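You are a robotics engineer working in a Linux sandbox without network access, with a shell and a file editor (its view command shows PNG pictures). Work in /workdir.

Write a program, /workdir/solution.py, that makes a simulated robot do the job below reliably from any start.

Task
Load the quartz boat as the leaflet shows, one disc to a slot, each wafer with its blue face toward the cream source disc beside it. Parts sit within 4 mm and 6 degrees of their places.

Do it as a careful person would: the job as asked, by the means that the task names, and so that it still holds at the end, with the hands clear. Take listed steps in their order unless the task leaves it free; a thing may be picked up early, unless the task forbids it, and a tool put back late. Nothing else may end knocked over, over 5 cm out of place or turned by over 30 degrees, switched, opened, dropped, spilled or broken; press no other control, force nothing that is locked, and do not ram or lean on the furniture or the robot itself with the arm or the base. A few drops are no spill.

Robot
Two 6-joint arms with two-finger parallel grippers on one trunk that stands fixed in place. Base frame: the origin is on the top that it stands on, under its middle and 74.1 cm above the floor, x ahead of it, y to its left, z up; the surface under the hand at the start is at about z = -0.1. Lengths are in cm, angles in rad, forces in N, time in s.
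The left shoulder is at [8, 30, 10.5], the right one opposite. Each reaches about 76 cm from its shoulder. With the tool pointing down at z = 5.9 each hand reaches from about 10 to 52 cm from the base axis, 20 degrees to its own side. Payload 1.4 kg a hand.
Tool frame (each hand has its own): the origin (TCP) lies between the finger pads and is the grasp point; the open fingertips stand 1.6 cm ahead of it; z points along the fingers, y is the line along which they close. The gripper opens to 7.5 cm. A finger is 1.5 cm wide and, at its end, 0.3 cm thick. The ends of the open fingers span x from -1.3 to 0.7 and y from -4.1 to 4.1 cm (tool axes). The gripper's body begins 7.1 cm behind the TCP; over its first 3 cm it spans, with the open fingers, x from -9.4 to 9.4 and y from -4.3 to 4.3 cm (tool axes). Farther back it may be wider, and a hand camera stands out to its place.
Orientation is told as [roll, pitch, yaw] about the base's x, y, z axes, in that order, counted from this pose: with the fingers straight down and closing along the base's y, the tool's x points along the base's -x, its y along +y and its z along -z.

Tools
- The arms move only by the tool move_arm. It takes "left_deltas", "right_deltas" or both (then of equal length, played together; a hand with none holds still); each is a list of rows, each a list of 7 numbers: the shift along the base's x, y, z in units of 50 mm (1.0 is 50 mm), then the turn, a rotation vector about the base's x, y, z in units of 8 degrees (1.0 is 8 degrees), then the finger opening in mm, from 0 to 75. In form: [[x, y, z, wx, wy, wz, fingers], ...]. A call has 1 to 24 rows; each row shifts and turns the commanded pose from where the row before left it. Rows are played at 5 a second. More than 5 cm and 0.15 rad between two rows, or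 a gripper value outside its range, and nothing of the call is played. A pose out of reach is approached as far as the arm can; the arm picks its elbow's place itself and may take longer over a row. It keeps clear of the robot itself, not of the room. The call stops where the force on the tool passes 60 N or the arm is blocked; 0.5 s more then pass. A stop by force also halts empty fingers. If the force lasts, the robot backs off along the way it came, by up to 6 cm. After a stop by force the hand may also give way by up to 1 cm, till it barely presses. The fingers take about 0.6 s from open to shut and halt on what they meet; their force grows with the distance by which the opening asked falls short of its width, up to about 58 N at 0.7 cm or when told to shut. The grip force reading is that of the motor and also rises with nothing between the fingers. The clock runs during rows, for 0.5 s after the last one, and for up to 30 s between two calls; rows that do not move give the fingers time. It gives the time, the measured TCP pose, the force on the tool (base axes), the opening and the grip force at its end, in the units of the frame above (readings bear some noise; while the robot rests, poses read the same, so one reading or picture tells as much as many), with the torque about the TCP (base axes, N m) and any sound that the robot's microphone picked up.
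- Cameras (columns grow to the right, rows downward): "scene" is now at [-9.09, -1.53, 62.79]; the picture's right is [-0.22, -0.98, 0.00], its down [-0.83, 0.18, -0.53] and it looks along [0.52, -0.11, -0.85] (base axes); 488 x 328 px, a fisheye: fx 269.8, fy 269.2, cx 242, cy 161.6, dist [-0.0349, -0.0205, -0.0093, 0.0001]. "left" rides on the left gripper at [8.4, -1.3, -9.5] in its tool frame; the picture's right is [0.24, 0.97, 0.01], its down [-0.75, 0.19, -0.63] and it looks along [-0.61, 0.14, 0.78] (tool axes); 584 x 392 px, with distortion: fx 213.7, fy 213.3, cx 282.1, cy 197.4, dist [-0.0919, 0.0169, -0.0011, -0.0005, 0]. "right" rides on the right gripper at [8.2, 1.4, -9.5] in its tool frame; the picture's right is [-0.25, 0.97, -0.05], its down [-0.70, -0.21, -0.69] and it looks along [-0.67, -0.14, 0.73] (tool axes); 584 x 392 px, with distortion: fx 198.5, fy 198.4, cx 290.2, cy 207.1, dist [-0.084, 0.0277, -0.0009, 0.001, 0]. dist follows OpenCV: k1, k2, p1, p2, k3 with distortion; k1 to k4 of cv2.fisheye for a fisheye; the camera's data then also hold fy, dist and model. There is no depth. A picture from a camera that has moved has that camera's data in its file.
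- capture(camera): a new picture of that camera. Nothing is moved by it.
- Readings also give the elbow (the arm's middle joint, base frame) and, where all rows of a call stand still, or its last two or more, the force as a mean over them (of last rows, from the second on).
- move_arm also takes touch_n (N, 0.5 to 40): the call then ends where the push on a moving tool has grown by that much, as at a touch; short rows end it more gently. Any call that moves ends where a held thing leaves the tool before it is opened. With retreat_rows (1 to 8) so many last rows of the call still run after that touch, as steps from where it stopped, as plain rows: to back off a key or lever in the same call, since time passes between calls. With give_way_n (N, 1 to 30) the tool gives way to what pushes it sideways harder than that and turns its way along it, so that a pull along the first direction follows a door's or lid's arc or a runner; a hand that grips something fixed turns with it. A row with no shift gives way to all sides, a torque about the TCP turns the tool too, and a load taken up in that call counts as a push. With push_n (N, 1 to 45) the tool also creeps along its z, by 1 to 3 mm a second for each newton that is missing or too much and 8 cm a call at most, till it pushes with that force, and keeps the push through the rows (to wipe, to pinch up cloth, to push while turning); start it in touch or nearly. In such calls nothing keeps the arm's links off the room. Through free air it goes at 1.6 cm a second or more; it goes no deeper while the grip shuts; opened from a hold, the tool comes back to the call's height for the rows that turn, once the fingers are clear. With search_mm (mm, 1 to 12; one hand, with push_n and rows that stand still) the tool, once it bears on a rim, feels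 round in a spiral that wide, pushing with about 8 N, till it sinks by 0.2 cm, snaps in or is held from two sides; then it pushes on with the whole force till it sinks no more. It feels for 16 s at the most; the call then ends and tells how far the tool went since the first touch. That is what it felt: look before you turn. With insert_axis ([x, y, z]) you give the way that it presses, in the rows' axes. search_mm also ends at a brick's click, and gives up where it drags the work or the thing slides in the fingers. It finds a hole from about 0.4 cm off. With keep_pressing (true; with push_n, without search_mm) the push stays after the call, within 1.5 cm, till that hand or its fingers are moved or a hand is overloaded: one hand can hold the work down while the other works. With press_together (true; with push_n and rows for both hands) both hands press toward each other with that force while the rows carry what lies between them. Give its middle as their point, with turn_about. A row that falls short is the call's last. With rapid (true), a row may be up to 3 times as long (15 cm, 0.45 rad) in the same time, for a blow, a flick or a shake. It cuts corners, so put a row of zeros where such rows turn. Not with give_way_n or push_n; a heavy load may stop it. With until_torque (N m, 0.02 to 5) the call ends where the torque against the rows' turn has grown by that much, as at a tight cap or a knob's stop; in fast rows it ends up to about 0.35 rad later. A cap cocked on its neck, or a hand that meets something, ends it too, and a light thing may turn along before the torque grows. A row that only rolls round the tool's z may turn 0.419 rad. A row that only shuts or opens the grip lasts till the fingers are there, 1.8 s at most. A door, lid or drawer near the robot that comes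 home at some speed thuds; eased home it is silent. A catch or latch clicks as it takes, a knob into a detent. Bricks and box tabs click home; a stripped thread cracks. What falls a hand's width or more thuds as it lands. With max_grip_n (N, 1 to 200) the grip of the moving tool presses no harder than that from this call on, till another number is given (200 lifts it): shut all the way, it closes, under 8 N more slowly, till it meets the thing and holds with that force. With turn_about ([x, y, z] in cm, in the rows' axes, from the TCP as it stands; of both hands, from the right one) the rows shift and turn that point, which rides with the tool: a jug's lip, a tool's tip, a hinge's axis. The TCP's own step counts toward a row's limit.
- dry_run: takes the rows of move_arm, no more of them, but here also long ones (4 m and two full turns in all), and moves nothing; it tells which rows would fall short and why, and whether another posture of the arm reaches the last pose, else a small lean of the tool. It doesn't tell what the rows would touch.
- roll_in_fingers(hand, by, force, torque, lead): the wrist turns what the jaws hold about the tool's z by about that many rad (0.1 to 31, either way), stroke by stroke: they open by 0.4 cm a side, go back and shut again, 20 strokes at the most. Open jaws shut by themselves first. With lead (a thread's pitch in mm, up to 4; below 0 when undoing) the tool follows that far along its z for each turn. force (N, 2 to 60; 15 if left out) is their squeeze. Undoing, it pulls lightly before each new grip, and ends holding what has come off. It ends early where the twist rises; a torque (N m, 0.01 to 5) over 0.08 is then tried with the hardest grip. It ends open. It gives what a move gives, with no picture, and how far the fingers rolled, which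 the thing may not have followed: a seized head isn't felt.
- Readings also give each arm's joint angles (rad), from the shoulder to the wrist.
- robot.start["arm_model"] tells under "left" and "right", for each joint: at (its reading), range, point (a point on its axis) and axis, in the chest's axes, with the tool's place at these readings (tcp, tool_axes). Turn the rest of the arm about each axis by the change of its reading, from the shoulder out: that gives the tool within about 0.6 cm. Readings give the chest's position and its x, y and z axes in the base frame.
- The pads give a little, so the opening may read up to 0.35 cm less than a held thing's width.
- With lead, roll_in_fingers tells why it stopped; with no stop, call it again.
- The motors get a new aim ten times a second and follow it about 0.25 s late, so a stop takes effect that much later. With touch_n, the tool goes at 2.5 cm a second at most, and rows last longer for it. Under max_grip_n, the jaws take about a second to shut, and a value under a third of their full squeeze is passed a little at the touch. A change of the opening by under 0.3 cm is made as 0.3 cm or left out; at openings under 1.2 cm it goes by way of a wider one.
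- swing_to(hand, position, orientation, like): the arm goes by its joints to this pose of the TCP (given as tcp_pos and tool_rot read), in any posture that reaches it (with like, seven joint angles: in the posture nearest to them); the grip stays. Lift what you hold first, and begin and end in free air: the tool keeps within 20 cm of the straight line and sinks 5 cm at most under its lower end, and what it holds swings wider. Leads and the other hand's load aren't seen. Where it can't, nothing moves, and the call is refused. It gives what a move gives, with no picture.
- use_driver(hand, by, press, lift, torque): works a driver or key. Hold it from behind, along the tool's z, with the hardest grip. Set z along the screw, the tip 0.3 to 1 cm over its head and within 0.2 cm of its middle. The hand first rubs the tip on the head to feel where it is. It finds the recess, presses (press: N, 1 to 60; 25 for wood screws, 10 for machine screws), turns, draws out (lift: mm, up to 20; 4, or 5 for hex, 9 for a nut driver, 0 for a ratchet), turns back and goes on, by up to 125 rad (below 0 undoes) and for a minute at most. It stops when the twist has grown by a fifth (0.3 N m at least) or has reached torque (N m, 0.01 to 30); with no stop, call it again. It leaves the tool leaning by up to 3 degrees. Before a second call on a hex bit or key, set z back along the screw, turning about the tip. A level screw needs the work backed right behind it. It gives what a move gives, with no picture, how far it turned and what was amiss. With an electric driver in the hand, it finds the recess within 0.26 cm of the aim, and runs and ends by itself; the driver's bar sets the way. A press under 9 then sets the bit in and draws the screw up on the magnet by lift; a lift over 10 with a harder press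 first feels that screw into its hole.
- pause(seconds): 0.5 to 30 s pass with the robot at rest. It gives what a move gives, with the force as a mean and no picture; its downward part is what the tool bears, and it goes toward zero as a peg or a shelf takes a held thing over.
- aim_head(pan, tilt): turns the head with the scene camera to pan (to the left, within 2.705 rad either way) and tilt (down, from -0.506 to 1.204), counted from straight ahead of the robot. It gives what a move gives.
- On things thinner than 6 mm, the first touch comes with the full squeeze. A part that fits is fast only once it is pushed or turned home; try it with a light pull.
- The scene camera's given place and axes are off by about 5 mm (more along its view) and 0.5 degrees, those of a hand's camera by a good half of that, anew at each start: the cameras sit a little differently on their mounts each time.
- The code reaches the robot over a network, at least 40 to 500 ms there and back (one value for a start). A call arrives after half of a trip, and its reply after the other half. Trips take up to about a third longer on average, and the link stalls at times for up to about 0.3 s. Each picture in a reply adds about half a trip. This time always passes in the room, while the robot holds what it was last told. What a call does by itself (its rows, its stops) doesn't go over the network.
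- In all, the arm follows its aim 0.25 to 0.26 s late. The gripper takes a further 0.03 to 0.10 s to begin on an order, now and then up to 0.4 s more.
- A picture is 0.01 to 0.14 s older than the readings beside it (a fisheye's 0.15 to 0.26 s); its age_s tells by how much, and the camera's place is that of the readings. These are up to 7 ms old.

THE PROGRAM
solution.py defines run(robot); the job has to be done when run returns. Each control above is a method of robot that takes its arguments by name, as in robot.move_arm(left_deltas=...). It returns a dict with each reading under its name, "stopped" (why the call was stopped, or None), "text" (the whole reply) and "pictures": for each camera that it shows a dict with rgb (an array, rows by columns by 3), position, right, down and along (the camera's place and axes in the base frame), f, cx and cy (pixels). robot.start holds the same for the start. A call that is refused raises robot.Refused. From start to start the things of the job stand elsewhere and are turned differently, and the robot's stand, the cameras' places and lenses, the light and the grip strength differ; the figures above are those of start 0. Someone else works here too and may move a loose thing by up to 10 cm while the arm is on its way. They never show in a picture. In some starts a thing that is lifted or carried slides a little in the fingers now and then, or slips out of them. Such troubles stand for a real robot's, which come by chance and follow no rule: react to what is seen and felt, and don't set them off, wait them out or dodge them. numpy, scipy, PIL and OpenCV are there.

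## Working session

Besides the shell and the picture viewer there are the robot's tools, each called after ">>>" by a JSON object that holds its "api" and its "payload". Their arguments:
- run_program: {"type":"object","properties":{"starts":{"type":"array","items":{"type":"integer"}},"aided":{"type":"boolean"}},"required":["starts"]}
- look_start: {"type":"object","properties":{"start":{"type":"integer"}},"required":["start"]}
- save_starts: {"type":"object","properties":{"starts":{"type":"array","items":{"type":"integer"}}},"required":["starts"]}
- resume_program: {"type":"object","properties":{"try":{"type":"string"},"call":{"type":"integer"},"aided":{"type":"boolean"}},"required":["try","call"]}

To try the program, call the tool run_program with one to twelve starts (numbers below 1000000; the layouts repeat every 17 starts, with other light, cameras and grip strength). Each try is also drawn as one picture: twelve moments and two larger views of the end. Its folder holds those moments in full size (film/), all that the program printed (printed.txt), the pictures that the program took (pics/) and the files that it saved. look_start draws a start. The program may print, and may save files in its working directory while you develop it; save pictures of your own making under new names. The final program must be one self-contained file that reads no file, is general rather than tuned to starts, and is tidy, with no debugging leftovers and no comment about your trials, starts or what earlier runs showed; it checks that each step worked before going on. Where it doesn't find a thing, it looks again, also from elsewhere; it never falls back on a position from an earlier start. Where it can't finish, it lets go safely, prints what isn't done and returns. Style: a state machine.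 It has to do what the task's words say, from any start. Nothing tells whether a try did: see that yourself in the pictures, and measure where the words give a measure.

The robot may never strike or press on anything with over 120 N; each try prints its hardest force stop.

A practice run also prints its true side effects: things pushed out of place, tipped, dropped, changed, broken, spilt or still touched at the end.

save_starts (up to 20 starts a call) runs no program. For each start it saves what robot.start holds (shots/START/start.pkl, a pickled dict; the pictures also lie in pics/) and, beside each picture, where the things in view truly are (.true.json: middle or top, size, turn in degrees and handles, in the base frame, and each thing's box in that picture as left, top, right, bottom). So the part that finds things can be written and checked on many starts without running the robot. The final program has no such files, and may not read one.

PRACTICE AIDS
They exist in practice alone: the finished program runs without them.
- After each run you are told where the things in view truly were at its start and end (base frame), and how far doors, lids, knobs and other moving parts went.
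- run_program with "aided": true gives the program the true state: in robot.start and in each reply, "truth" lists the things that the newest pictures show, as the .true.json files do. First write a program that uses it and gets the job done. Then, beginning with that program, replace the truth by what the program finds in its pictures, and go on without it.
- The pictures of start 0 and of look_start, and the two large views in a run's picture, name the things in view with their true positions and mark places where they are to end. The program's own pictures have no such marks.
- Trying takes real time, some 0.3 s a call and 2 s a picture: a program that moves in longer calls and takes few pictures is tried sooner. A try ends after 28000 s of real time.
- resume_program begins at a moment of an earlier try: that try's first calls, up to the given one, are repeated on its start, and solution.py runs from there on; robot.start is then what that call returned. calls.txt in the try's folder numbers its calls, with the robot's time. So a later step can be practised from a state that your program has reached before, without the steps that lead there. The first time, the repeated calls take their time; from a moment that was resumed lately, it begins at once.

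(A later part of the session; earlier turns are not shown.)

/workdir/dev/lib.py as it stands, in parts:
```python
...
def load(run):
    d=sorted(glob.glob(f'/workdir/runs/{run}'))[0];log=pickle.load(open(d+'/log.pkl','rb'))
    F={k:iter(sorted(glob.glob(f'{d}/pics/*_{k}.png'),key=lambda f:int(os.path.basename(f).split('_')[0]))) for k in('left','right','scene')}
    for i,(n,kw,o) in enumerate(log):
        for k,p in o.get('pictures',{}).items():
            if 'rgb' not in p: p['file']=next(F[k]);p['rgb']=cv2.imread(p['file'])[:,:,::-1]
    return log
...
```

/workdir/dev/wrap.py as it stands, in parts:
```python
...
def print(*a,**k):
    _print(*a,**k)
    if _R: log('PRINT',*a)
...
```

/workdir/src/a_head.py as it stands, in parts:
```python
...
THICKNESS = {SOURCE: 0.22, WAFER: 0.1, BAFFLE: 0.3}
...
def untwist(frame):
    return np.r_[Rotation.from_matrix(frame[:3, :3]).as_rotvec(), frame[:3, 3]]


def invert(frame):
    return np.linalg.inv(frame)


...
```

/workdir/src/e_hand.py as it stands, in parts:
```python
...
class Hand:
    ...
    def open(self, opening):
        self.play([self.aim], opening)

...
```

```bash
cd /workdir && cat dev/l.sh dev/watch.py dev/held.py dev/refit.py dev/spin.py dev/lib.py; ls runs | tail -20; export OMP_NUM_THREADS=1 OPENBLAS_NUM_THREADS=1; python dev/rep.py '011*'
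```

```text
# l.sh run from to
awk -v a=$2 -v b=$3 '$1>=a && $1<=b' /workdir/runs/$1/log.txt | sed 's/  */ /g; s/\[ /[/g; s/ \]/]/g; s/\b0\././g'
"""watch.py run calls... : square crops of the disc fits"""
exec(open('dev/lib.py').read())
import types
ims=[]
for a in sys.argv[1:]:
    if '_' in a: log=load(a);F=pickle.load(open(glob.glob(f'runs/{a}')[0]+'/fits.pkl','rb'));continue
    c=int(a.rstrip('r'));v=View(list(log[c][2]['pictures'].values())[0]);fs=[types.SimpleNamespace(**f) for f in F if f['call']==c and f['name'] in THICKNESS];f=fs[-1] if fs[-1].merit>fs[0].merit+8 else fs[0]
    u=v.project(carry(f.frame,ring(5,24)));sc=min(290/np.ptp(u,axis=0).max(),5)
    im=np.pad(overlay(v,[] if a[-1]=='r' or f.marks is None else [f],sc),((300,300),(300,300),(0,0)));u=((v.size-u.mean(0))*sc).astype(int)+300
    im=im[u[1]-180:u[1]+180,u[0]-180:u[0]+180].copy();cv2.putText(im,f"{c} {f.support:.2f}",(4,14),0,.5,(0,255,255),1);ims.append(im)
sheet(ims,min(4,len(ims)))
"""held.py run calls... : narrow crops of the disc fits"""
exec(open('dev/lib.py').read())
import types
run=sys.argv[1];log=load(run);F=pickle.load(open(glob.glob(f'runs/{run}')[0]+'/fits.pkl','rb'));ims=[]
for a in sys.argv[2:]:
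    c=int(a.rstrip('r'));v=View(list(log[c][2]['pictures'].values())[0]);f=[types.SimpleNamespace(**f) for f in F if f['call']==c and f['name'] in THICKNESS][-1];sc=700/v.picture['f']
    im=np.pad(overlay(v,[] if a[-1]=='r' or f.marks is None else [f],sc),((300,300),(300,300),(0,0)));u=((v.size-v.project(f.guesses[0][:3,3]))*sc).astype(int)+300
    im=im[u[1]-190:u[1]+250,u[0]-90:u[0]+90].copy();cv2.putText(im,f"{c} {f.support:.2f}",(4,14),0,.5,(0,255,255),1);ims.append(im)
sheet(ims,min(8,len(ims)))
exec(open('dev/lib.py').read())
def shape_of(f):
    def rack(d):
        r=Rack(d['name'],[None]*len(d['discs']),BLUISH if d['name'][:2]=='bl' else BRIGHT,d['stand']);r.discs=[x and Disc(**x) for x in d['discs']];return r
    d=f['shape']
    return DiscAtRack(Disc(**d['disc']),rack(d['rack']),d['frame'],d['slot']) if 'rack' in d else rack(d) if 'discs' in d else Disc(**d)
def view_of(log,f):
    v=View(list(log[f['call']][2]['pictures'].values())[0]);v.hidden=np.unpackbits(f['hidden']).reshape(v.hidden.shape).astype(np.float32);return v
if __name__=='__main__':
  for run in sys.argv[1:]:
    log=load(run);F=pickle.load(open(glob.glob(f'runs/{run}')[0]+'/fits.pkl','rb'));S={}
    for f in F:
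        if f['name']=='fingers': continue
        v=view_of(log,f);sh=shape_of(f);g=locate(v,sh,f['guesses'],f['spread'])
        off=pose(shift=(.8,0,0)) if f['name'] in THICKNESS else twist([0,0,.1,1.1,1.5,0])
        b=locate(v,sh,[f['guesses'][0]@off],f['spread'])
        S.setdefault(f['name'],[]).append((f['call'],f['support'],g.support,g.count,b.support,v.grain))
    for k,a in S.items():
        a=np.array(a);p=lambda c:np.percentile(a[:,c],[0,10,50,90,100]);print(k,len(a),'old',p(1)[:3],'new',p(2)[:3],'n',p(3)[:3],'false',p(4)[2:],'worst',a[a[:,2].argsort()[:3],0],'grain',p(5)[2])
"""true spin of upright wafers that are off their start height, per capture"""
exec(open('dev/lib.py').read())
def spin(t):
    a,b=t['size'][:2];h=t['foot_top_z'][1]-t['foot_top_z'][0];x=np.radians(np.arange(-2,40,.1));return np.degrees(x[abs(b*np.cos(x)+a*np.sin(x)-h).argmin()])
for run in sys.argv[1:]:
    log=pickle.load(open(glob.glob(f'runs/{run}')[0]+'/log.pkl','rb'));out=[];last=0
    z0=min(t['centre'][2] for t in log[0][2]['truth'] if t['name']=='device wafer')
    for c,(n,kw,o) in enumerate(log):
        if n!='capture': continue
        for t in o['truth']:
            if t['name']=='device wafer' and t['centre'][2]>z0+1.15 and abs(t['tilt']-90)<2:
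                out.append((f'| {c}: ' if c-last>12 else '')+f'{spin(t):.0f}');last=c
        T=o['truth']
    print(run,' '.join(out),'END',[round(float(spin(t))) for t in T if t['name']=='device wafer'])
import glob,pickle,json,os,sys,time
for _f in sorted(glob.glob('/workdir/src/*.py')): exec(compile(open(_f).read(),_f,'exec'))
np.set_printoptions(suppress=True,linewidth=200,precision=2)
def sheet(ims,cols,out='/workdir/tmp/a.png'):
    ims=list(ims)
    while len(ims)%cols: ims.append(np.zeros_like(ims[0]))
    cv2.imwrite(out,np.vstack([np.hstack(ims[i:i+cols]) for i in range(0,len(ims),cols)]))
def load(run):
    d=sorted(glob.glob(f'/workdir/runs/{run}'))[0];log=pickle.load(open(d+'/log.pkl','rb'))
    F={k:iter(sorted(glob.glob(f'{d}/pics/*_{k}.png'),key=lambda f:int(os.path.basename(f).split('_')[0]))) for k in('left','right','scene')}
    for i,(n,kw,o) in enumerate(log):
        for k,p in o.get('pictures',{}).items():
            if 'rgb' not in p: p['file']=next(F[k]);p['rgb']=cv2.imread(p['file'])[:,:,::-1]
    return log
def layout(log):
    L={}
    for n,kw,o in log:
        for t in o.get('truth') or []:
            y=np.radians(t.get('yaw',0))
            if t['name']=='quartz boat': s=t['size'][0]/29.3;L['s']=s;L.setdefault('boat',(t['centre'][0]-1.62*s*np.cos(y),t['centre'][1]-1.62*s*np.sin(y),t['yaw']))
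            if t['name']=='transfer cassette': L.setdefault('w' if t['size'][0]/t['size'][1]>1.25 else 'b',(*t['centre'][:2],t['yaw']));L['z']=t['foot_top_z'][0]
            if t['name']=='leaflet': L['leaflet']=(t['centre'][0]+t['size'][1]/2*np.sin(y),t['centre'][1]-t['size'][1]/2*np.cos(y),t['yaw']);L['lw']=t['size'][0]
    return L

class Fake:
    def __init__(s,log): s.start=log[0][2]
    def capture(s,camera): return s.start
def hands(log,b=None):
    b=b or Belief();return [Hand(Fake(log),b,n,(6,y,10.5)) for n,y in(('left',30),('right',-30))]
def overlay(view,fits,sc=2,rot=True):
    im=cv2.resize((255*(view.picture['rgb'][:,:,::-1]/255.)**.75).astype(np.uint8),None,fx=sc,fy=sc,interpolation=cv2.INTER_CUBIC)
    for f in fits:
        if not hasattr(f,'marks'): continue
        for u,ok,k in zip(view.project(carry(f.frame,f.marks['point'])),f.met,f.marks['kind']):
            cv2.circle(im,tuple(np.round(((u+.5)*sc-.5)*8).astype(int)),8,((0,255,255) if k==NOTCH else (0,255,0)) if ok else ((255,0,255) if k==NOTCH else (0,0,255)),-1,cv2.LINE_AA,3)
    return im[::-1,::-1].copy() if rot else im
009_start10
009_start11
009_start12
009_start14
009_start15
009_start16
009_start30
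009_start9
010_start11
010_start12
010_start14
010_start16
010_start17
010_start18
010_start19
010_start30
011_start11
011_start12
011_start14
011_start30
011_start11 OK err [0.08 0.06 0.09] tilt 1 spin [1, 1, 1, 0, 1, 1] racktilt 0 lag (0.68, 3, 565) F 8 calls 593
   low: plac.own.D .63@418 plac.oth.D .58@482 | jumps: 369.own 402.own 485.oth.D
011_start12 OK err [0.14 0.13 0.03] tilt 1 spin [1, 1, 1, 1, 1, 1] racktilt 0 lag (0.61, 1, 463) F 10 calls 752
   low: pick.own .64@260,.65@306 plac.own.D .60@562,.62@565,.63@386 hand.oth.D .65@370 | jumps: 177.oth.D 232.oth.D 316.oth 346.own.D 387.oth.D 391.oth.D 394.own.D 395.oth.D 398.oth.D 406.oth.D 457.oth.D 532.own.D 539.oth.D 633.oth.D
    661 PRINT Setback in INSPECT: the boat is not loaded as it was thought to be
011_start14 OK err [0.11 0.07 0.06] tilt 1 spin [2, 1, 6, 1, 2, 1] racktilt 0 lag (0.59, 1, 614) F 9 calls 669
   low: pick.own.D .63@252 hand.own.D .64@393 | jumps: 249.own 351.own 550.own.D 551.oth.D 555.own.D 611.own
011_start30 OK err [0.14 0.13 0.02] tilt 1 spin [0, 1, 3, 0, 1, 1] racktilt 0 lag (0.77, 7, 564) F 9 calls 621
   low:  | jumps: 174.oth 245.own 273.own.D 274.oth.D 281.oth 341.own 373.oth 448.own.D 454.oth.D 551.oth.D
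```

```bash
cd /workdir && cat dev/mock.py dev/mock_extra.py; grep -n "== PLACE" runs/011_start14/log.txt
```

```text
"""Kinematic mock: perfect sight, checks logic, limits and clearance."""
exec(open('dev/lib.py').read())
LAY=pickle.load(open('tmp/lay.pkl','rb'));LOG=load('006_start0')
def log(*a): pass
class Mock:
    class Refused(Exception): pass
    def __init__(s):
        s.start=LOG[0][2];s.o=dict(s.start);s.t=0;s.calls=0;s.pics=0;s.worst=(9,)
        s.T={h:pose(Rotation.from_euler('xyz',s.o[h+'_tool_rot']).as_matrix()@TOOL_DOWN,s.o[h+'_tcp_pos']) for h in('left','right')}
    def capture(s,camera): s.pics+=1;return s.start
    def aim_head(s,**k): return s.o
    def move_arm(s,**k):
        s.o=dict(s.o);s.calls+=1
        for h in s.T:
            A=Arm((6,30 if h=='left' else -30,10.5))
            for r in k.get(h+'_deltas',[]):
                r=np.array(r);assert norm(r[:3])<=1 and norm(r[3:6])*8<8.59 and len(k[h+'_deltas'])<=24
                s.T[h]=pose(turn(np.radians(r[3:6]*8))@s.T[h][:3,:3],s.T[h][:3,3]+5*r[:3]);s.t+=.2;s.o[h+'_width']=r[6]/10
                s.worst=min(s.worst,(round(float(A.solve(s.T[h])[1]),2),s.calls))
            s.o[h+'_tcp_pos']=s.T[h][:3,3];s.o[h+'_tool_rot']=Rotation.from_matrix(s.T[h][:3,:3]@TOOL_DOWN).as_euler('xyz')
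        s.t+=.8;return s.o
def locate(view,shape,guess,spread):
    f=Fit(view,shape,guess,spread);f.count=f.merit=100;f.support=float(FAIL.uniform()>=float(os.environ.get('P',0)));f.spread=spread*.1;return f
FAIL=np.random.default_rng(0)
def find_things(B):
    for t,k in zip((B.boat,*B.cassettes,B.leaflet),('boat','b','w','leaflet')): B.belief.reset(t.name,[*L[k][:2],np.radians(L[k][2])],[1,1,.1])
    B.belief.reset('scale',L['s'],[.01]);B.belief.reset('table',L['z'],[1]);return []
Bench.find_things=find_things
exec(open('dev/mock_extra.py').read())
for s in map(int,sys.argv[1:]):
    L=dict(LAY[s%17]);t0=time.time()
    if 'leaflet' not in L: L['leaflet']=(*carry(hinge(2,np.radians(L['boat'][2]),(*L['boat'][:2],0)),(0,15,0))[:2],L['boat'][2])
    if s>16: g=np.random.default_rng(s);L['s']=g.uniform(.92,1.04);L['z']=g.uniform(-1.2,.6)
    if os.environ.get('WRAP'):
        exec(open('dev/wrap.py').read());os.chdir('tmp');_i=Job.__init__
        def init(s,r): globals()['J']=s;_i(s,r)
        Job.__init__=init;run(Mock());break
    R=Mock();J=Job(R);J.run();print(s,len(J.bench.boat.filled()),round(R.t),R.calls,R.pics,R.worst,round(time.time()-t0),np.min(W,0),np.max(W,0));W.clear()
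def _rec(B,fits,r,k):
    if r.tone is BLUISH and k in(0,4) and r.discs[k] and not J.planner.meetings: return Disc(BAFFLE)
    return r.discs[k]
Bench.recognise=_rec
W=[];_wp=Planner.watchpoint
def wp(s,hand,frame,others):
    q=_wp(s,hand,frame,others);e=carry(invert(frame)@hand.arm.tool(q),hand.mount()[:3,3]);W.append((abs(unit(e)[0]),unit(e)[2],norm(e)));return q
Planner.watchpoint=wp
83:84 == PLACE right 78 ('blue cassette', 1) -> 8
132:120 == PLACE right 78 ('blue cassette', 2) -> 5
191:163 == PLACE right 78 ('blue cassette', 3) -> 2
263:215 == PLACE right 62 ('white cassette', 0) -> 6
317:255 == PLACE left 78 ('white cassette', 1) -> 1
398:312 == PLACE right 133 ('white cassette', 2) -> 3
517:405 == PLACE right 77 ('white cassette', 3) -> 7
633:492 == PLACE right 67 ('white cassette', 4) -> 9
704:537 == PLACE left 80 ('white cassette', 5) -> 4
780:585 == PLACE right 78 ('blue cassette', 0) -> 10
846:631 == PLACE right 78 ('blue cassette', 4) -> 0
```

```bash
cd /workdir && export OMP_NUM_THREADS=1 OPENBLAS_NUM_THREADS=1; sh dev/l.sh 011_start14 526 568 | cut -c1-140; rm -f tmp/a.png; python dev/watch.py 011_start14 541 542 546 547 550 551 555 556; python dev/spin.py 011_start14
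```

```text
526 fit l white cassette 117 .78 m 90 chi 1.2 [-.01 .08 .11 -.05 -.02 .05]
526 fit l white cassette 118 .79 m 92 chi 1.1 [-.02 .09 .13 -.05 -.02 .05]
526 l off [.09 3.58] [-.3 .14 -.19 2.94 .07 2.02] lag .19 F 5
527 l off [.14 .21] [.2 -.21 .19 .14 -.12 -.14] lag .22 F 1
528 fit l white cassette 95 .68 m 63 chi 1.0 [-.1 .03 .02 -.01 -.01 .01]
528 fit l white cassette 94 .68 m 63 chi .9 [-.14 .01 .01 -.01 .01 -.02]
528 l off [.13 .22] [.17 -.16 .2 .15 -.12 -.15] lag .22 F 1
528 l off [.15 2.75] [.17 -.16 .2 1.08 -.14 2.52] lag .22 F 1
529 l off [.12 .15] [.17 .05 .15 .14 .11 -.02] lag .20 F 2
530 l off [.08 .11] [.19 -.07 .24 -.02 .07 -.1] lag .10 F 1
531 fit l white cassette 99 .80 m 76 chi 1.6 [-.1 -.04 -.04 .06 -.05 .01]
531 fit l white cassette 97 .78 m 74 chi 1.2 [-.09 . .02 .08 -.07 .02]
531 l off [.03 .14] [.22 -.01 .3 .01 . -.14] lag .10 F 1
534 fit l wafer 80 .85 m 68 chi .7 [.07 -.03 -.21 -.01 -.02 .06] sd [.87 .1 .09]
537 fit l wafer 92 .98 m 90 chi .3 [.01 .06 -.04 . -.01 .01] sd [.92 .1 .08]
537 grip [.09 -.07 .13 -.02 .01 -.07] w .09 2.8
537 == CARRY
537 grip [.09 -.07 .13 -.02 .01 -.07] w .09 2.8
537 == PLACE left 80 ('white cassette', 5) -> 4
540 fit l boat 73 .78 m 55 chi 1.4 [-.11 .01 -.12 .07 -.16 -.08]
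540 fit l boat 73 .77 m 56 chi .6 [-.02 .05 .03 .11 -.24 -.03]
540 fit l wafer 92 .98 m 90 chi .2 [.01 .06 . . -.01 .01] sd [.95 .09 .08]
541 fit r boat 225 .84 m 187 chi 1.4 [-.17 .06 -.05 -.06 -.05 -.05]
541 fit r wafer 47 .90 m 42 chi .9 [.02 .16 .12 -.04 .04 -.05] sd [1. .03 .03]
542 l off [.15 1.63] [.35 .36 .26 1.3 -.12 .96] lag .32 F 9
543 l off [.09 .34] [.2 .1 -.3 -.27 .07 -.2] lag .33 F 5
544 l off [.11 .2] [.04 -.42 -.16 -.11 .1 .15] lag .12 F 3
546 fit l boat 279 .81 m 223 chi 1.3 [-.07 -.14 -.09 .03 -.02 .1]
546 fit l boat 277 .80 m 220 chi 1.3 [-.08 -.2 -.16 .03 -.02 .1]
546 fit l wafer 78 .83 m 64 chi .9 [.06 -.19 .04 -.01 -.01 .03] sd [1.02 .06 .05]
547 fit r boat 135 .87 m 117 chi .5 [. .02 -.05 -. . -.]
547 fit r wafer 51 .94 m 44 chi 2.1 [-.44 .11 -.14 .02 -.11 -.04] sd [.88 .02 .02]
547 l off [.05 .39] [.13 -.53 -.04 -.35 -.04 -.14] lag .29 F 3
548 l off [.05 .22] [.07 -.42 .04 -.18 -.05 -.09] lag .45 F 4
549 l off [.01 .1] [-. .18 .1 .05 -. .07] lag .35 F 9
550 fit l boat 297 .85 m 248 chi 2.0 [-.29 .04 -.05 . -.05 -.01]
550 fit l wafer 69 .74 m 48 chi 1.9 [.2 -.26 -.11 -.02 .03 .06] sd [.93 .04 .04]
550 fit l wafer 77 .82 m 61 chi 1.3 [.12 -.33 .01 .01 -.15 .23] sd [2.72 .12 .1]
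551 fit r boat 140 .84 m 118 chi .4 [.01 . -.03 -. . -.]
551 fit r wafer 49 .86 m 37 chi 2.4 [-.17 .17 -.1 -.01 .14 -.23] sd [1.45 .02 .02]
551 fit r wafer 51 .89 m 45 chi 1.0 [.25 .12 -.16 -. .14 -.24] sd [1.55 .02 .02]
551 l off [.02 .13] [-.12 .71 .16 .09 .01 .05] lag .35 F 9
551 l off [.02 1.13] [-.12 .71 .16 .74 .01 .81] lag .35 F 9
552 l off [.15 .66] [-.33 .57 .22 .44 .12 .47] lag .26 F 4
553 l off [.17 .1] [-.43 .06 .32 .09 .14 .03] lag .24 F 1
555 fit l boat 285 .80 m 224 chi 1.6 [-.21 -.02 .02 -. .03 .01]
555 fit l boat 284 .79 m 223 chi 1.6 [-.23 -.03 . -. .04 .01]
555 fit l wafer 56 .68 m 33 chi 2.2 [-.11 -.1 -.31 -.04 -.04 .] sd [1.61 .05 .05]
555 fit l wafer 60 .71 m 42 chi 1.1 [-1.15 .03 -.14 -. -.33 .07] sd [3.05 .12 .11]
556 fit r boat 128 .85 m 109 chi .3 [.01 -. -.02 -. . -.]
556 fit r wafer 38 .81 m 23 chi 2.8 [-1.08 .03 -.11 -.01 .34 -.03] sd [1.67 .02 .02]
556 fit r wafer 27 .59 m 15 chi 1.1 [.56 -. -.15 . -.23 .24] sd [3.23 .02 .03]
556 l off [.06 .22] [. -2.38 -.28 -.08 .04 .11] lag .24 F 7
557 l off [.1 .38] [-.16 -.34 -.34 -.29 .08 -.22] lag .13 F 8
558 l off [.01 .13] [-.01 -.39 .1 .08 -.01 -.08] lag .15 F 6
559 fit l boat 300 .87 m 258 chi 1.7 [-.12 -.09 -.09 . .02 .07]
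559 fit l wafer 52 .70 m 35 chi 1.4 [-.14 -.21 -.16 -.02 -.03 -.01] sd [1.72 .05 .05]
559 fit l wafer 47 .67 m 29 chi 1.5 [.29 -.45 .03 .01 -.1 .27] sd [3.11 .13 .11]
560 fit r boat 129 .82 m 106 chi .7 [.01 -. -.02 -. .01 -.]
560 fit r wafer 41 .89 m 36 chi .7 [-.24 . -.08 . .04 .01] sd [1.16 .02 .02]
560 l off [.01 .14] [-.02 -.77 .06 .01 -. -.12] lag .15 F 6
560 l off [.01 .46] [-.02 -.77 .06 .34 -. .26] lag .15 F 6
561 l off [.08 .17] [.2 .13 .16 .13 .07 .1] lag .18 F 3
562 l off [.08 .09] [-.06 .13 .35 .06 .06 .06] lag .21 F 9
563 fit l boat 284 .88 m 247 chi 1.4 [-.07 -.09 -.15 .06 -.1 .05]
563 fit l wafer 47 .71 m 32 chi 1.3 [-.05 -.12 -.3 -.01 -.02 -.01] sd [1.23 .05 .05]
563 fit l wafer 43 .75 m 27 chi 2.3 [1.93 -.61 .05 .01 .05 .55] sd [2.87 .13 .11]
564 fit r boat 131 .84 m 106 chi 2.0 [.02 -.03 .03 -. .04 .01]
564 fit r wafer 31 .76 m 22 chi 1.0 [-.38 . -.04 . .05 -.01] sd [1.03 .02 .02]
564 fit r wafer 33 .80 m 26 chi .8 [-1.77 -.04 -.05 -. .07 .] sd [1.3 .02 .02]
564 l off [.02 .12] [-.02 -.27 .29 .1 -. -.06] lag .21 F 9
567 fit l boat 309 .80 m 241 chi 2.3 [-.2 -.12 -.19 .09 -.06 .07]
567 fit l boat 311 .80 m 245 chi 1.9 [-.23 -.13 -.24 .09 -.05 .06]
011_start14 | 200: 1 1 | 221: 1 1 0 0 1 1 | 252: 1 1 31 31 1 1 1 1 | 293: 1 1 | 318: 0 0 1 1 1 1 1 1 | 354: 1 1 | 410: 14 14 2 2 2 2 | 444: 1 1 | 497: 16 16 0 0 1 1 1 1 1 1 | 534: 1 1 16 16 2 2 2 2 1 1 4 4 END [6, 1, 2, 1, 2, 1]Traceback (most recent call last):
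  File "/workdir/dev/watch.py", line 7, in <module>
    c=int(a.rstrip('r'));v=View(list(log[c][2]['pictures'].values())[0]);fs=[types.SimpleNamespace(**f) for f in F if f['call']==c and f['name'] in THICKNESS];f=fs[-1] if fs[-1].merit>fs[0].merit+8 else fs[0]
                                ~~~~~~~~~~~~~~~~~~~~~~~~~~~~~~~~~~~~^^^
IndexError: list index out of range
```

```bash
cd /workdir && export OMP_NUM_THREADS=1 OPENBLAS_NUM_THREADS=1; rm -f tmp/a.png; python dev/watch.py 011_start14 541 547 551 556 541r 547r 551r 556r
```

```text
(no output)
```

View /workdir/tmp/a.png

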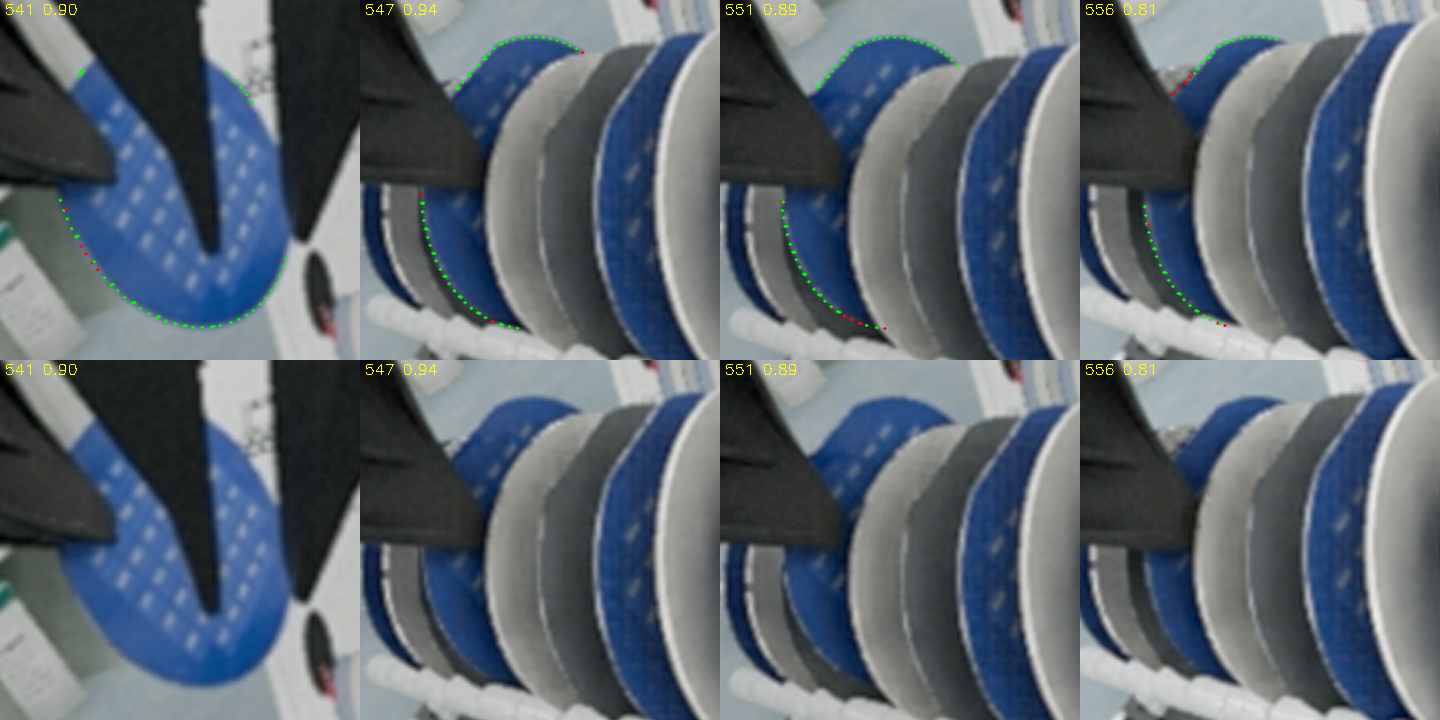

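```bash
cd /workdir && export OMP_NUM_THREADS=1 OPENBLAS_NUM_THREADS=1; sh dev/l.sh 011_start12 378 408 | grep -v "boat\| off " | cut -c1-140; rm -f tmp/a.png; python dev/watch.py 011_start12 382 387 391 395 382r 387r 391r 395r
```

```text
382 fit l wafer 58 .77 m 43 chi 1.2 [-.17 -.19 .2 .01 -.05 .] sd [.97 .08 .13]
382 fit l wafer 55 .74 m 40 chi .8 [-.44 -.18 .19 .01 -.09 -.02] sd [2.8 .12 .21]
383 fit r wafer 106 .94 m 99 chi .7 [-.03 .02 -. -.02 .05 .08] sd [.87 .01 .01]
386 fit l wafer 48 .63 m 30 chi .6 [-. -.13 -.12 .01 -. .] sd [.93 .04 .06]
386 fit l wafer 52 .70 m 36 chi .7 [-.38 .12 .14 . -.03 .14] sd [2.78 .1 .19]
387 fit r wafer 32 .62 m 5 chi 3.9 [-1.09 .04 .18 . -.17 .15] sd [.91 .02 .02]
387 fit r wafer 37 .70 m 25 chi .9 [-.8 -.1 .05 -. -.25 .18] sd [2.13 .02 .03]
390 fit l wafer 47 .64 m 29 chi .9 [.15 .01 -.08 .01 .04 -.01] sd [2.17 .05 .05]
390 fit l wafer 53 .71 m 37 chi .7 [1.15 .15 .12 -. .21 -.02] sd [3.4 .1 .18]
391 fit r wafer 28 .56 m 14 chi 1.4 [-.3 -.03 .02 -. -.06 .06] sd [1.42 .02 .03]
391 fit r wafer 39 .78 m 29 chi 1.2 [-3.03 -.05 .07 . -.26 .34] sd [1.68 .02 .03]
394 fit l wafer 34 .50 m 16 chi .8 [.12 .02 -.22 -. .03 -.01] sd [1.74 .05 .06]
394 fit l wafer 49 .68 m 32 chi 1.2 [2.27 .25 .13 -.01 .39 -.18] sd [3.15 .1 .18]
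395 fit r wafer 30 .59 m 14 chi 1.9 [-1.87 -.01 .1 -. .03 -.17] sd [1.88 .02 .02]
395 fit r wafer 40 .82 m 32 chi .9 [.45 -.01 -.14 .01 .13 -.29] sd [3.88 .01 .02]
397 fit l wafer 53 .70 m 36 chi .8 [-.1 -.23 -.12 .01 -.02 .01] sd [3.89 .04 .05]
397 fit l wafer 55 .73 m 40 chi .4 [-.45 -.14 -.06 .01 -.07 .07] sd [4.69 .1 .19]
398 fit r wafer 38 .73 m 15 chi 3.5 [2.26 .07 .24 .01 -.14 .13] sd [1.74 .02 .02]
398 fit r wafer 46 .88 m 38 chi 1.6 [5.18 -.01 .23 . -.17 .18] sd [1.78 .02 .02]
400 fit l wafer 47 .64 m 30 chi .8 [.06 .08 -.01 -.01 .04 -.02] sd [1.84 .05 .05]
400 fit l wafer 46 .63 m 23 chi 2.5 [-.71 -.1 .62 -.02 -.21 -.46] sd [3.22 .13 .19]
401 fit r wafer 37 .73 m 26 chi .8 [-.85 . .02 -.01 -.01 -.03] sd [1.42 .02 .02]
401 fit r wafer 39 .76 m 29 chi 1.0 [-3.06 -.02 .1 . -.17 .24] sd [1.52 .02 .03]
405 fit l wafer 46 .67 m 30 chi .9 [.1 .18 .04 . .03 -.01] sd [1.47 .04 .05]
405 fit l wafer 40 .59 m 23 chi .5 [.22 -.01 .15 -. .02 -.11] sd [3.02 .12 .18]
406 fit r wafer 44 .96 m 31 chi 3.4 [.24 -.1 -.12 -.02 .11 -.15] sd [1.22 .02 .02]
406 fit r wafer 45 .96 m 42 chi .8 [-.1 -.09 -.03 -.01 .13 -.18] sd [1.9 .02 .02]
408 fit l wafer 52 .74 m 38 chi .6 [-.09 -. .15 -. -.02 .01] sd [1.95 .05 .05]
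408 fit l wafer 46 .68 m 26 chi 2.3 [-2.59 -.32 .43 -. -.55 -.26] sd [3.3 .13 .2]
```

View /workdir/tmp/a.png

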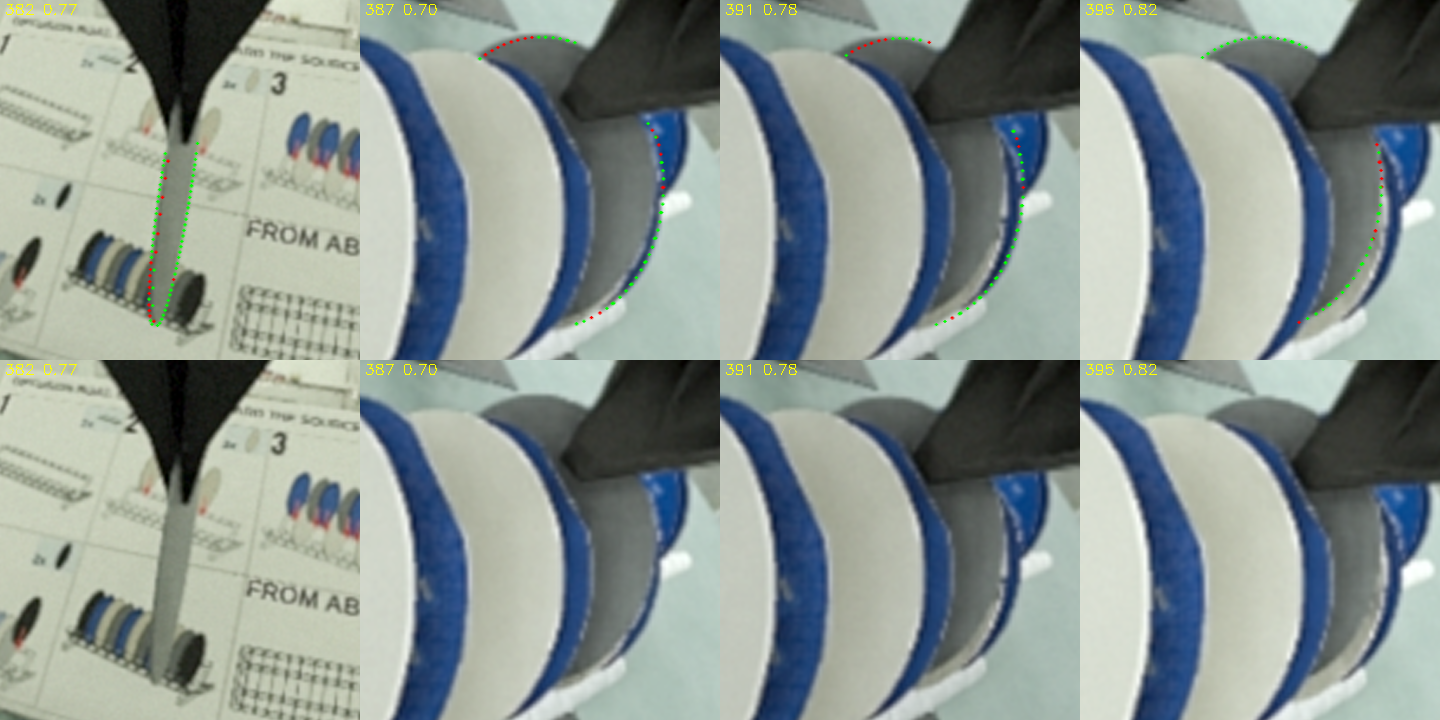

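```bash
cd /workdir && export OMP_NUM_THREADS=1 OPENBLAS_NUM_THREADS=1; cat > dev/jumps.py <<'E'
exec(open('dev/lib.py').read())
for d in sorted(sum((glob.glob(f'runs/{r}') for r in sys.argv[1:]),[])):
    log=pickle.load(open(d+'/log.pkl','rb'));F=pickle.load(open(d+'/fits.pkl','rb'));txt=open(d+'/log.txt').read().split('\n');print(d[5:])
    st={int(w[0]):(w[2],w[3] if len(w)>3 else '') for l in txt for w in [l.split()] if len(w)>2 and w[1]=='=='}
    G={}
    for f in F:
        if not f['exam'] and f['name'] in THICKNESS: G.setdefault(f['call'],[]).append(f)
    for c,fs in G.items():
        if len(fs)>1 and fs[1]['merit']>fs[0]['merit']+8:
            s_,h=st[max(k for k in st if k<c)];a,b=fs[:2];dd=untwist(invert(b['guesses'][0])@b['frame'])
            print('  ',c,s_[:4],'own' if log[c][1]['camera']==h else 'oth',a['name'][:3],f"{a['count']} {a['support']:.2f} {a['merit']:.0f} -> {b['count']} {b['support']:.2f} {b['merit']:.0f}",(dd[[0,4,5]]*[57.3,1,1]).round(2))
E
python dev/jumps.py '010*' '011*'
```

```text
010_start11
010_start12
010_start14
010_start16
010_start17
010_start18
010_start19
010_start30
011_start11
   485 PLAC oth waf 40 0.93 30 -> 42 0.95 40 [-0.9  -0.07 -0.17]
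011_start12
   177 PLAC oth sou 90 0.81 40 -> 93 0.84 76 [-2.39 -0.27 -0.35]
   232 PLAC oth waf 104 0.96 40 -> 105 0.97 88 [-3.97 -0.47 -0.28]
   346 PICK own waf 58 0.76 43 -> 65 0.88 57 [1.09 0.2  0.13]
   387 PLAC oth waf 32 0.62 5 -> 37 0.70 25 [-0.8  -0.25  0.18]
   391 PLAC oth waf 28 0.56 14 -> 39 0.78 29 [-3.03 -0.26  0.34]
   394 PLAC own waf 34 0.50 16 -> 49 0.68 32 [ 2.27  0.39 -0.18]
   395 PLAC oth waf 30 0.59 14 -> 40 0.82 32 [ 0.45  0.13 -0.29]
   398 PLAC oth waf 38 0.73 15 -> 46 0.88 38 [ 5.18 -0.17  0.18]
   406 PLAC oth waf 44 0.96 31 -> 45 0.96 42 [-0.1   0.13 -0.18]
   457 HAND oth waf 67 0.80 52 -> 73 0.87 62 [-0.42  0.16 -0.04]
   532 HAND own waf 23 0.68 13 -> 33 0.94 31 [ 1.62 -0.13 -0.27]
   539 HAND oth waf 81 0.80 58 -> 86 0.83 68 [0.5  0.3  0.29]
   633 PLAC oth baf 54 0.96 15 -> 52 0.93 46 [-1.9  -0.15 -0.44]
011_start14
   550 PLAC own waf 69 0.74 48 -> 77 0.82 61 [ 0.12 -0.15  0.23]
   551 PLAC oth waf 49 0.86 37 -> 51 0.89 45 [ 0.25  0.14 -0.24]
   555 PLAC own waf 56 0.68 33 -> 60 0.71 42 [-1.15 -0.33  0.07]
011_start30
   273 PLAC own waf 52 0.70 30 -> 56 0.76 40 [ 1.21  0.33 -0.1 ]
   274 PLAC oth waf 44 0.83 26 -> 49 0.91 42 [ 3.37 -0.35  0.08]
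   448 PLAC own waf 49 0.78 26 -> 51 0.82 35 [ 1.63 -0.15 -0.46]
   454 PLAC oth waf 10 0.22 1 -> 39 0.95 31 [-1.38  0.36  0.75]
   551 PLAC oth baf 93 0.82 68 -> 103 0.90 85 [-0.38  0.02 -0.12]
```

```bash
cd /workdir && for r in 011_start14 011_start30 011_start12; do grep " rec boat" runs/$r/log.txt | sed -n '12,22p' | sed 's/  */ /g; s/\b0\././g'; done; grep " rec [bw][lh]" runs/011_start14/log.txt | sed 's/  */ /g; s/\b0\././g'; grep -n "fit . boat" runs/011_start14/log.txt | tail -5 | cut -c1-60
```

```text
666 rec boat 0 ('b', 1) .93 .91 1.00 1:.19/.02 -1:.16/.05 1:.13/.20
666 rec boat 1 ('w', 1) .76/-3.3 .85/1.6 .83/2.2 1:.39/.28 -1:.20/.04 1:.38/.19
666 rec boat 2 ('s', 1) .97 .92 .92 1:.56/.01 -1:.55/-.00 1:.66/-.03
666 rec boat 3 ('w', -1) .85/.2 .96/-.8 .96/-.1 -1:.21/.57 1:.29/.05
666 rec boat 4 ('w', 1) .85/.1 .98/4.0 .95/3.6 -1:.28/.04 1:.27/.49
666 rec boat 5 ('s', 1) .95 .80 .80 -1:.58/-.01 1:.64/-.02
666 rec boat 6 ('w', -1) .82/-.0 .97/.1 1.00/.1 -1:.23/.41 1:.31/.04
666 rec boat 7 ('w', 1) .84/-1.5 .94/-2.6 .91/-1.0 -1:.28/.04 1:.24/.57
666 rec boat 8 ('s', 1) .90 .86 .79 -1:.55/.00 -1:.57/-.01 1:.62/-.01
666 rec boat 9 ('w', -1) .77/-.4 .89/-.4 .85/.3 -1:.36/.28 -1:.27/.27 1:.24/.04
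666 rec boat 10 ('b', 1) .72 1.00 .93 -1:.18/.03 -1:.11/.09 1:.17/.08
619 rec boat 0 ('b', 1) .84 .88 1.00 1:.15/.01 -1:.18/.02 1:.12/.06
619 rec boat 1 ('w', 1) .75/-2.3 .85/-.5 .87/-.3 1:.36/.21 -1:.24/.02 1:.26/.44
619 rec boat 2 ('s', 1) .93 .93 .87 1:.44/.00 -1:.58/-.02 1:.68/-.03
619 rec boat 3 ('w', -1) .88/-.0 .92/1.4 .98/.6 -1:.22/.53 1:.30/.05
619 rec boat 4 ('w', 1) .78/.2 .95/-2.1 .93/-3.1 -1:.29/.03 1:.23/.53
619 rec boat 5 ('s', 1) .98 .78 .83 -1:.59/-.02 1:.64/-.03
619 rec boat 6 ('w', -1) .81/-.8 .95/-.3 1.00/-.3 -1:.23/.43 1:.31/.04
619 rec boat 7 ('w', 1) .81/.1 .96/.6 .95/1.0 -1:.27/.04 1:.24/.55
619 rec boat 8 ('s', 1) .95 .98 .97 -1:.61/-.01 -1:.53/-.02 1:.60/-.02
619 rec boat 9 ('w', -1) .74/.1 .94/1.1 .89/.2 -1:.43/.24 -1:.23/.29 1:.25/.03
619 rec boat 10 ('b', 1) .91 .98 .93 -1:.19/.01 -1:.10/.04 1:.17/.06
661 rec boat 0 ('b', 1) .62 .88 .93 1:.11/-.02 -1:.13/.00 1:.10/.09
661 rec boat 1 ('w', 1) .73/-.5 .82/-1.0 .86/.1 1:.29/.20 -1:.17/-.00 1:.25/.22
661 rec boat 2 ('s', 1) .73 .80 .86 1:.39/-.03 -1:.46/-.02 1:.55/-.04
661 rec boat 3 ('w', -1) .85/1.8 .91/6.1 .96/6.2 -1:.17/.59 1:.25/.02
661 rec boat 4 ('w', 1) .85/-.9 .97/-.5 .98/-1.0 -1:.21/-.00 1:.24/.33
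661 rec boat 5 ('s', 1) .95 .73 .82 -1:.47/-.05 1:.51/-.04
661 rec boat 6 ('w', -1) .68/-.2 .98/.2 1.00/.4 -1:.16/.47 1:.26/.01
661 rec boat 7 ('w', 1) .77/-.7 .93/.5 .91/.8 -1:.21/.01 1:.22/.49
661 rec boat 8 ('s', 1) .93 .83 .83 -1:.68/-.03 -1:.42/-.04 1:.55/-.03
661 rec boat 9 ('w', -1) .69/-2.1 .78/.5 .85/.1 -1:.34/.22 -1:.19/.28 1:.22/.01
661 rec boat 10 ('b', 1) .89 .96 .84 -1:.16/-.03 -1:.07/.06 1:.16/.03
59 rec blue 0 ('b', 1) .94 .83 .78 -1:.22/.11 1:.15/-.03
59 rec blue 1 ('s', 1) 1.00 .91 .81 -1:.56/-.05 1:.69/-.06
59 rec blue 2 ('s', 1) .98 .93 .92 -1:.71/-.06 1:.69/-.06
59 rec blue 3 ('s', 1) .98 .78 .95 -1:.71/-.05 -1:.69/-.06 1:.53/-.05
59 rec blue 4 ('b', 1) .94 .67 .88 -1:.23/-.02 -1:.14/-.05 1:.22/.10
68 rec whit 0 ('w', 1) .77/-1.3 .81/-.7 1.00/-1.1 1:.42/.16 -1:.62/.03 1:.17/.68
68 rec whit 1 ('w', 1) .76/-.2 .74/-.8 .97/.3 -1:.31/.13 1:.16/.68
68 rec whit 2 ('w', 1) .90/-.1 .82/.2 .89/-1.1 -1:.32/.12 1:.15/.67
68 rec whit 3 ('w', 1) .80/-.3 .94/.1 .86/-.2 -1:.29/.12 1:.15/.66
68 rec whit 4 ('w', 1) .78/.3 .93/-.0 .76/-.6 -1:.27/.12 1:.16/.64
68 rec whit 5 ('w', 1) .78/.1 .98/-1.1 .85/-2.3 -1:.28/.12 -1:.24/.12 1:.44/.49
889:656   fit l boat 202 0.82 m 165 chi 0.7 [ 0.01 -0.06 -0.
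894:659   fit r boat 242 0.74 m 178 chi 1.2 [-0.01 -0.04 -0.
895:659   fit r boat 236 0.72 m 170 chi 0.3 [-0.02 -0.02 -0.
896:662   fit l boat 287 0.90 m 255 chi 1.7 [-0.04 -0.06 -0.
897:666   fit r boat 245 0.84 m 203 chi 1.5 [-0.18  0.05  0.
```

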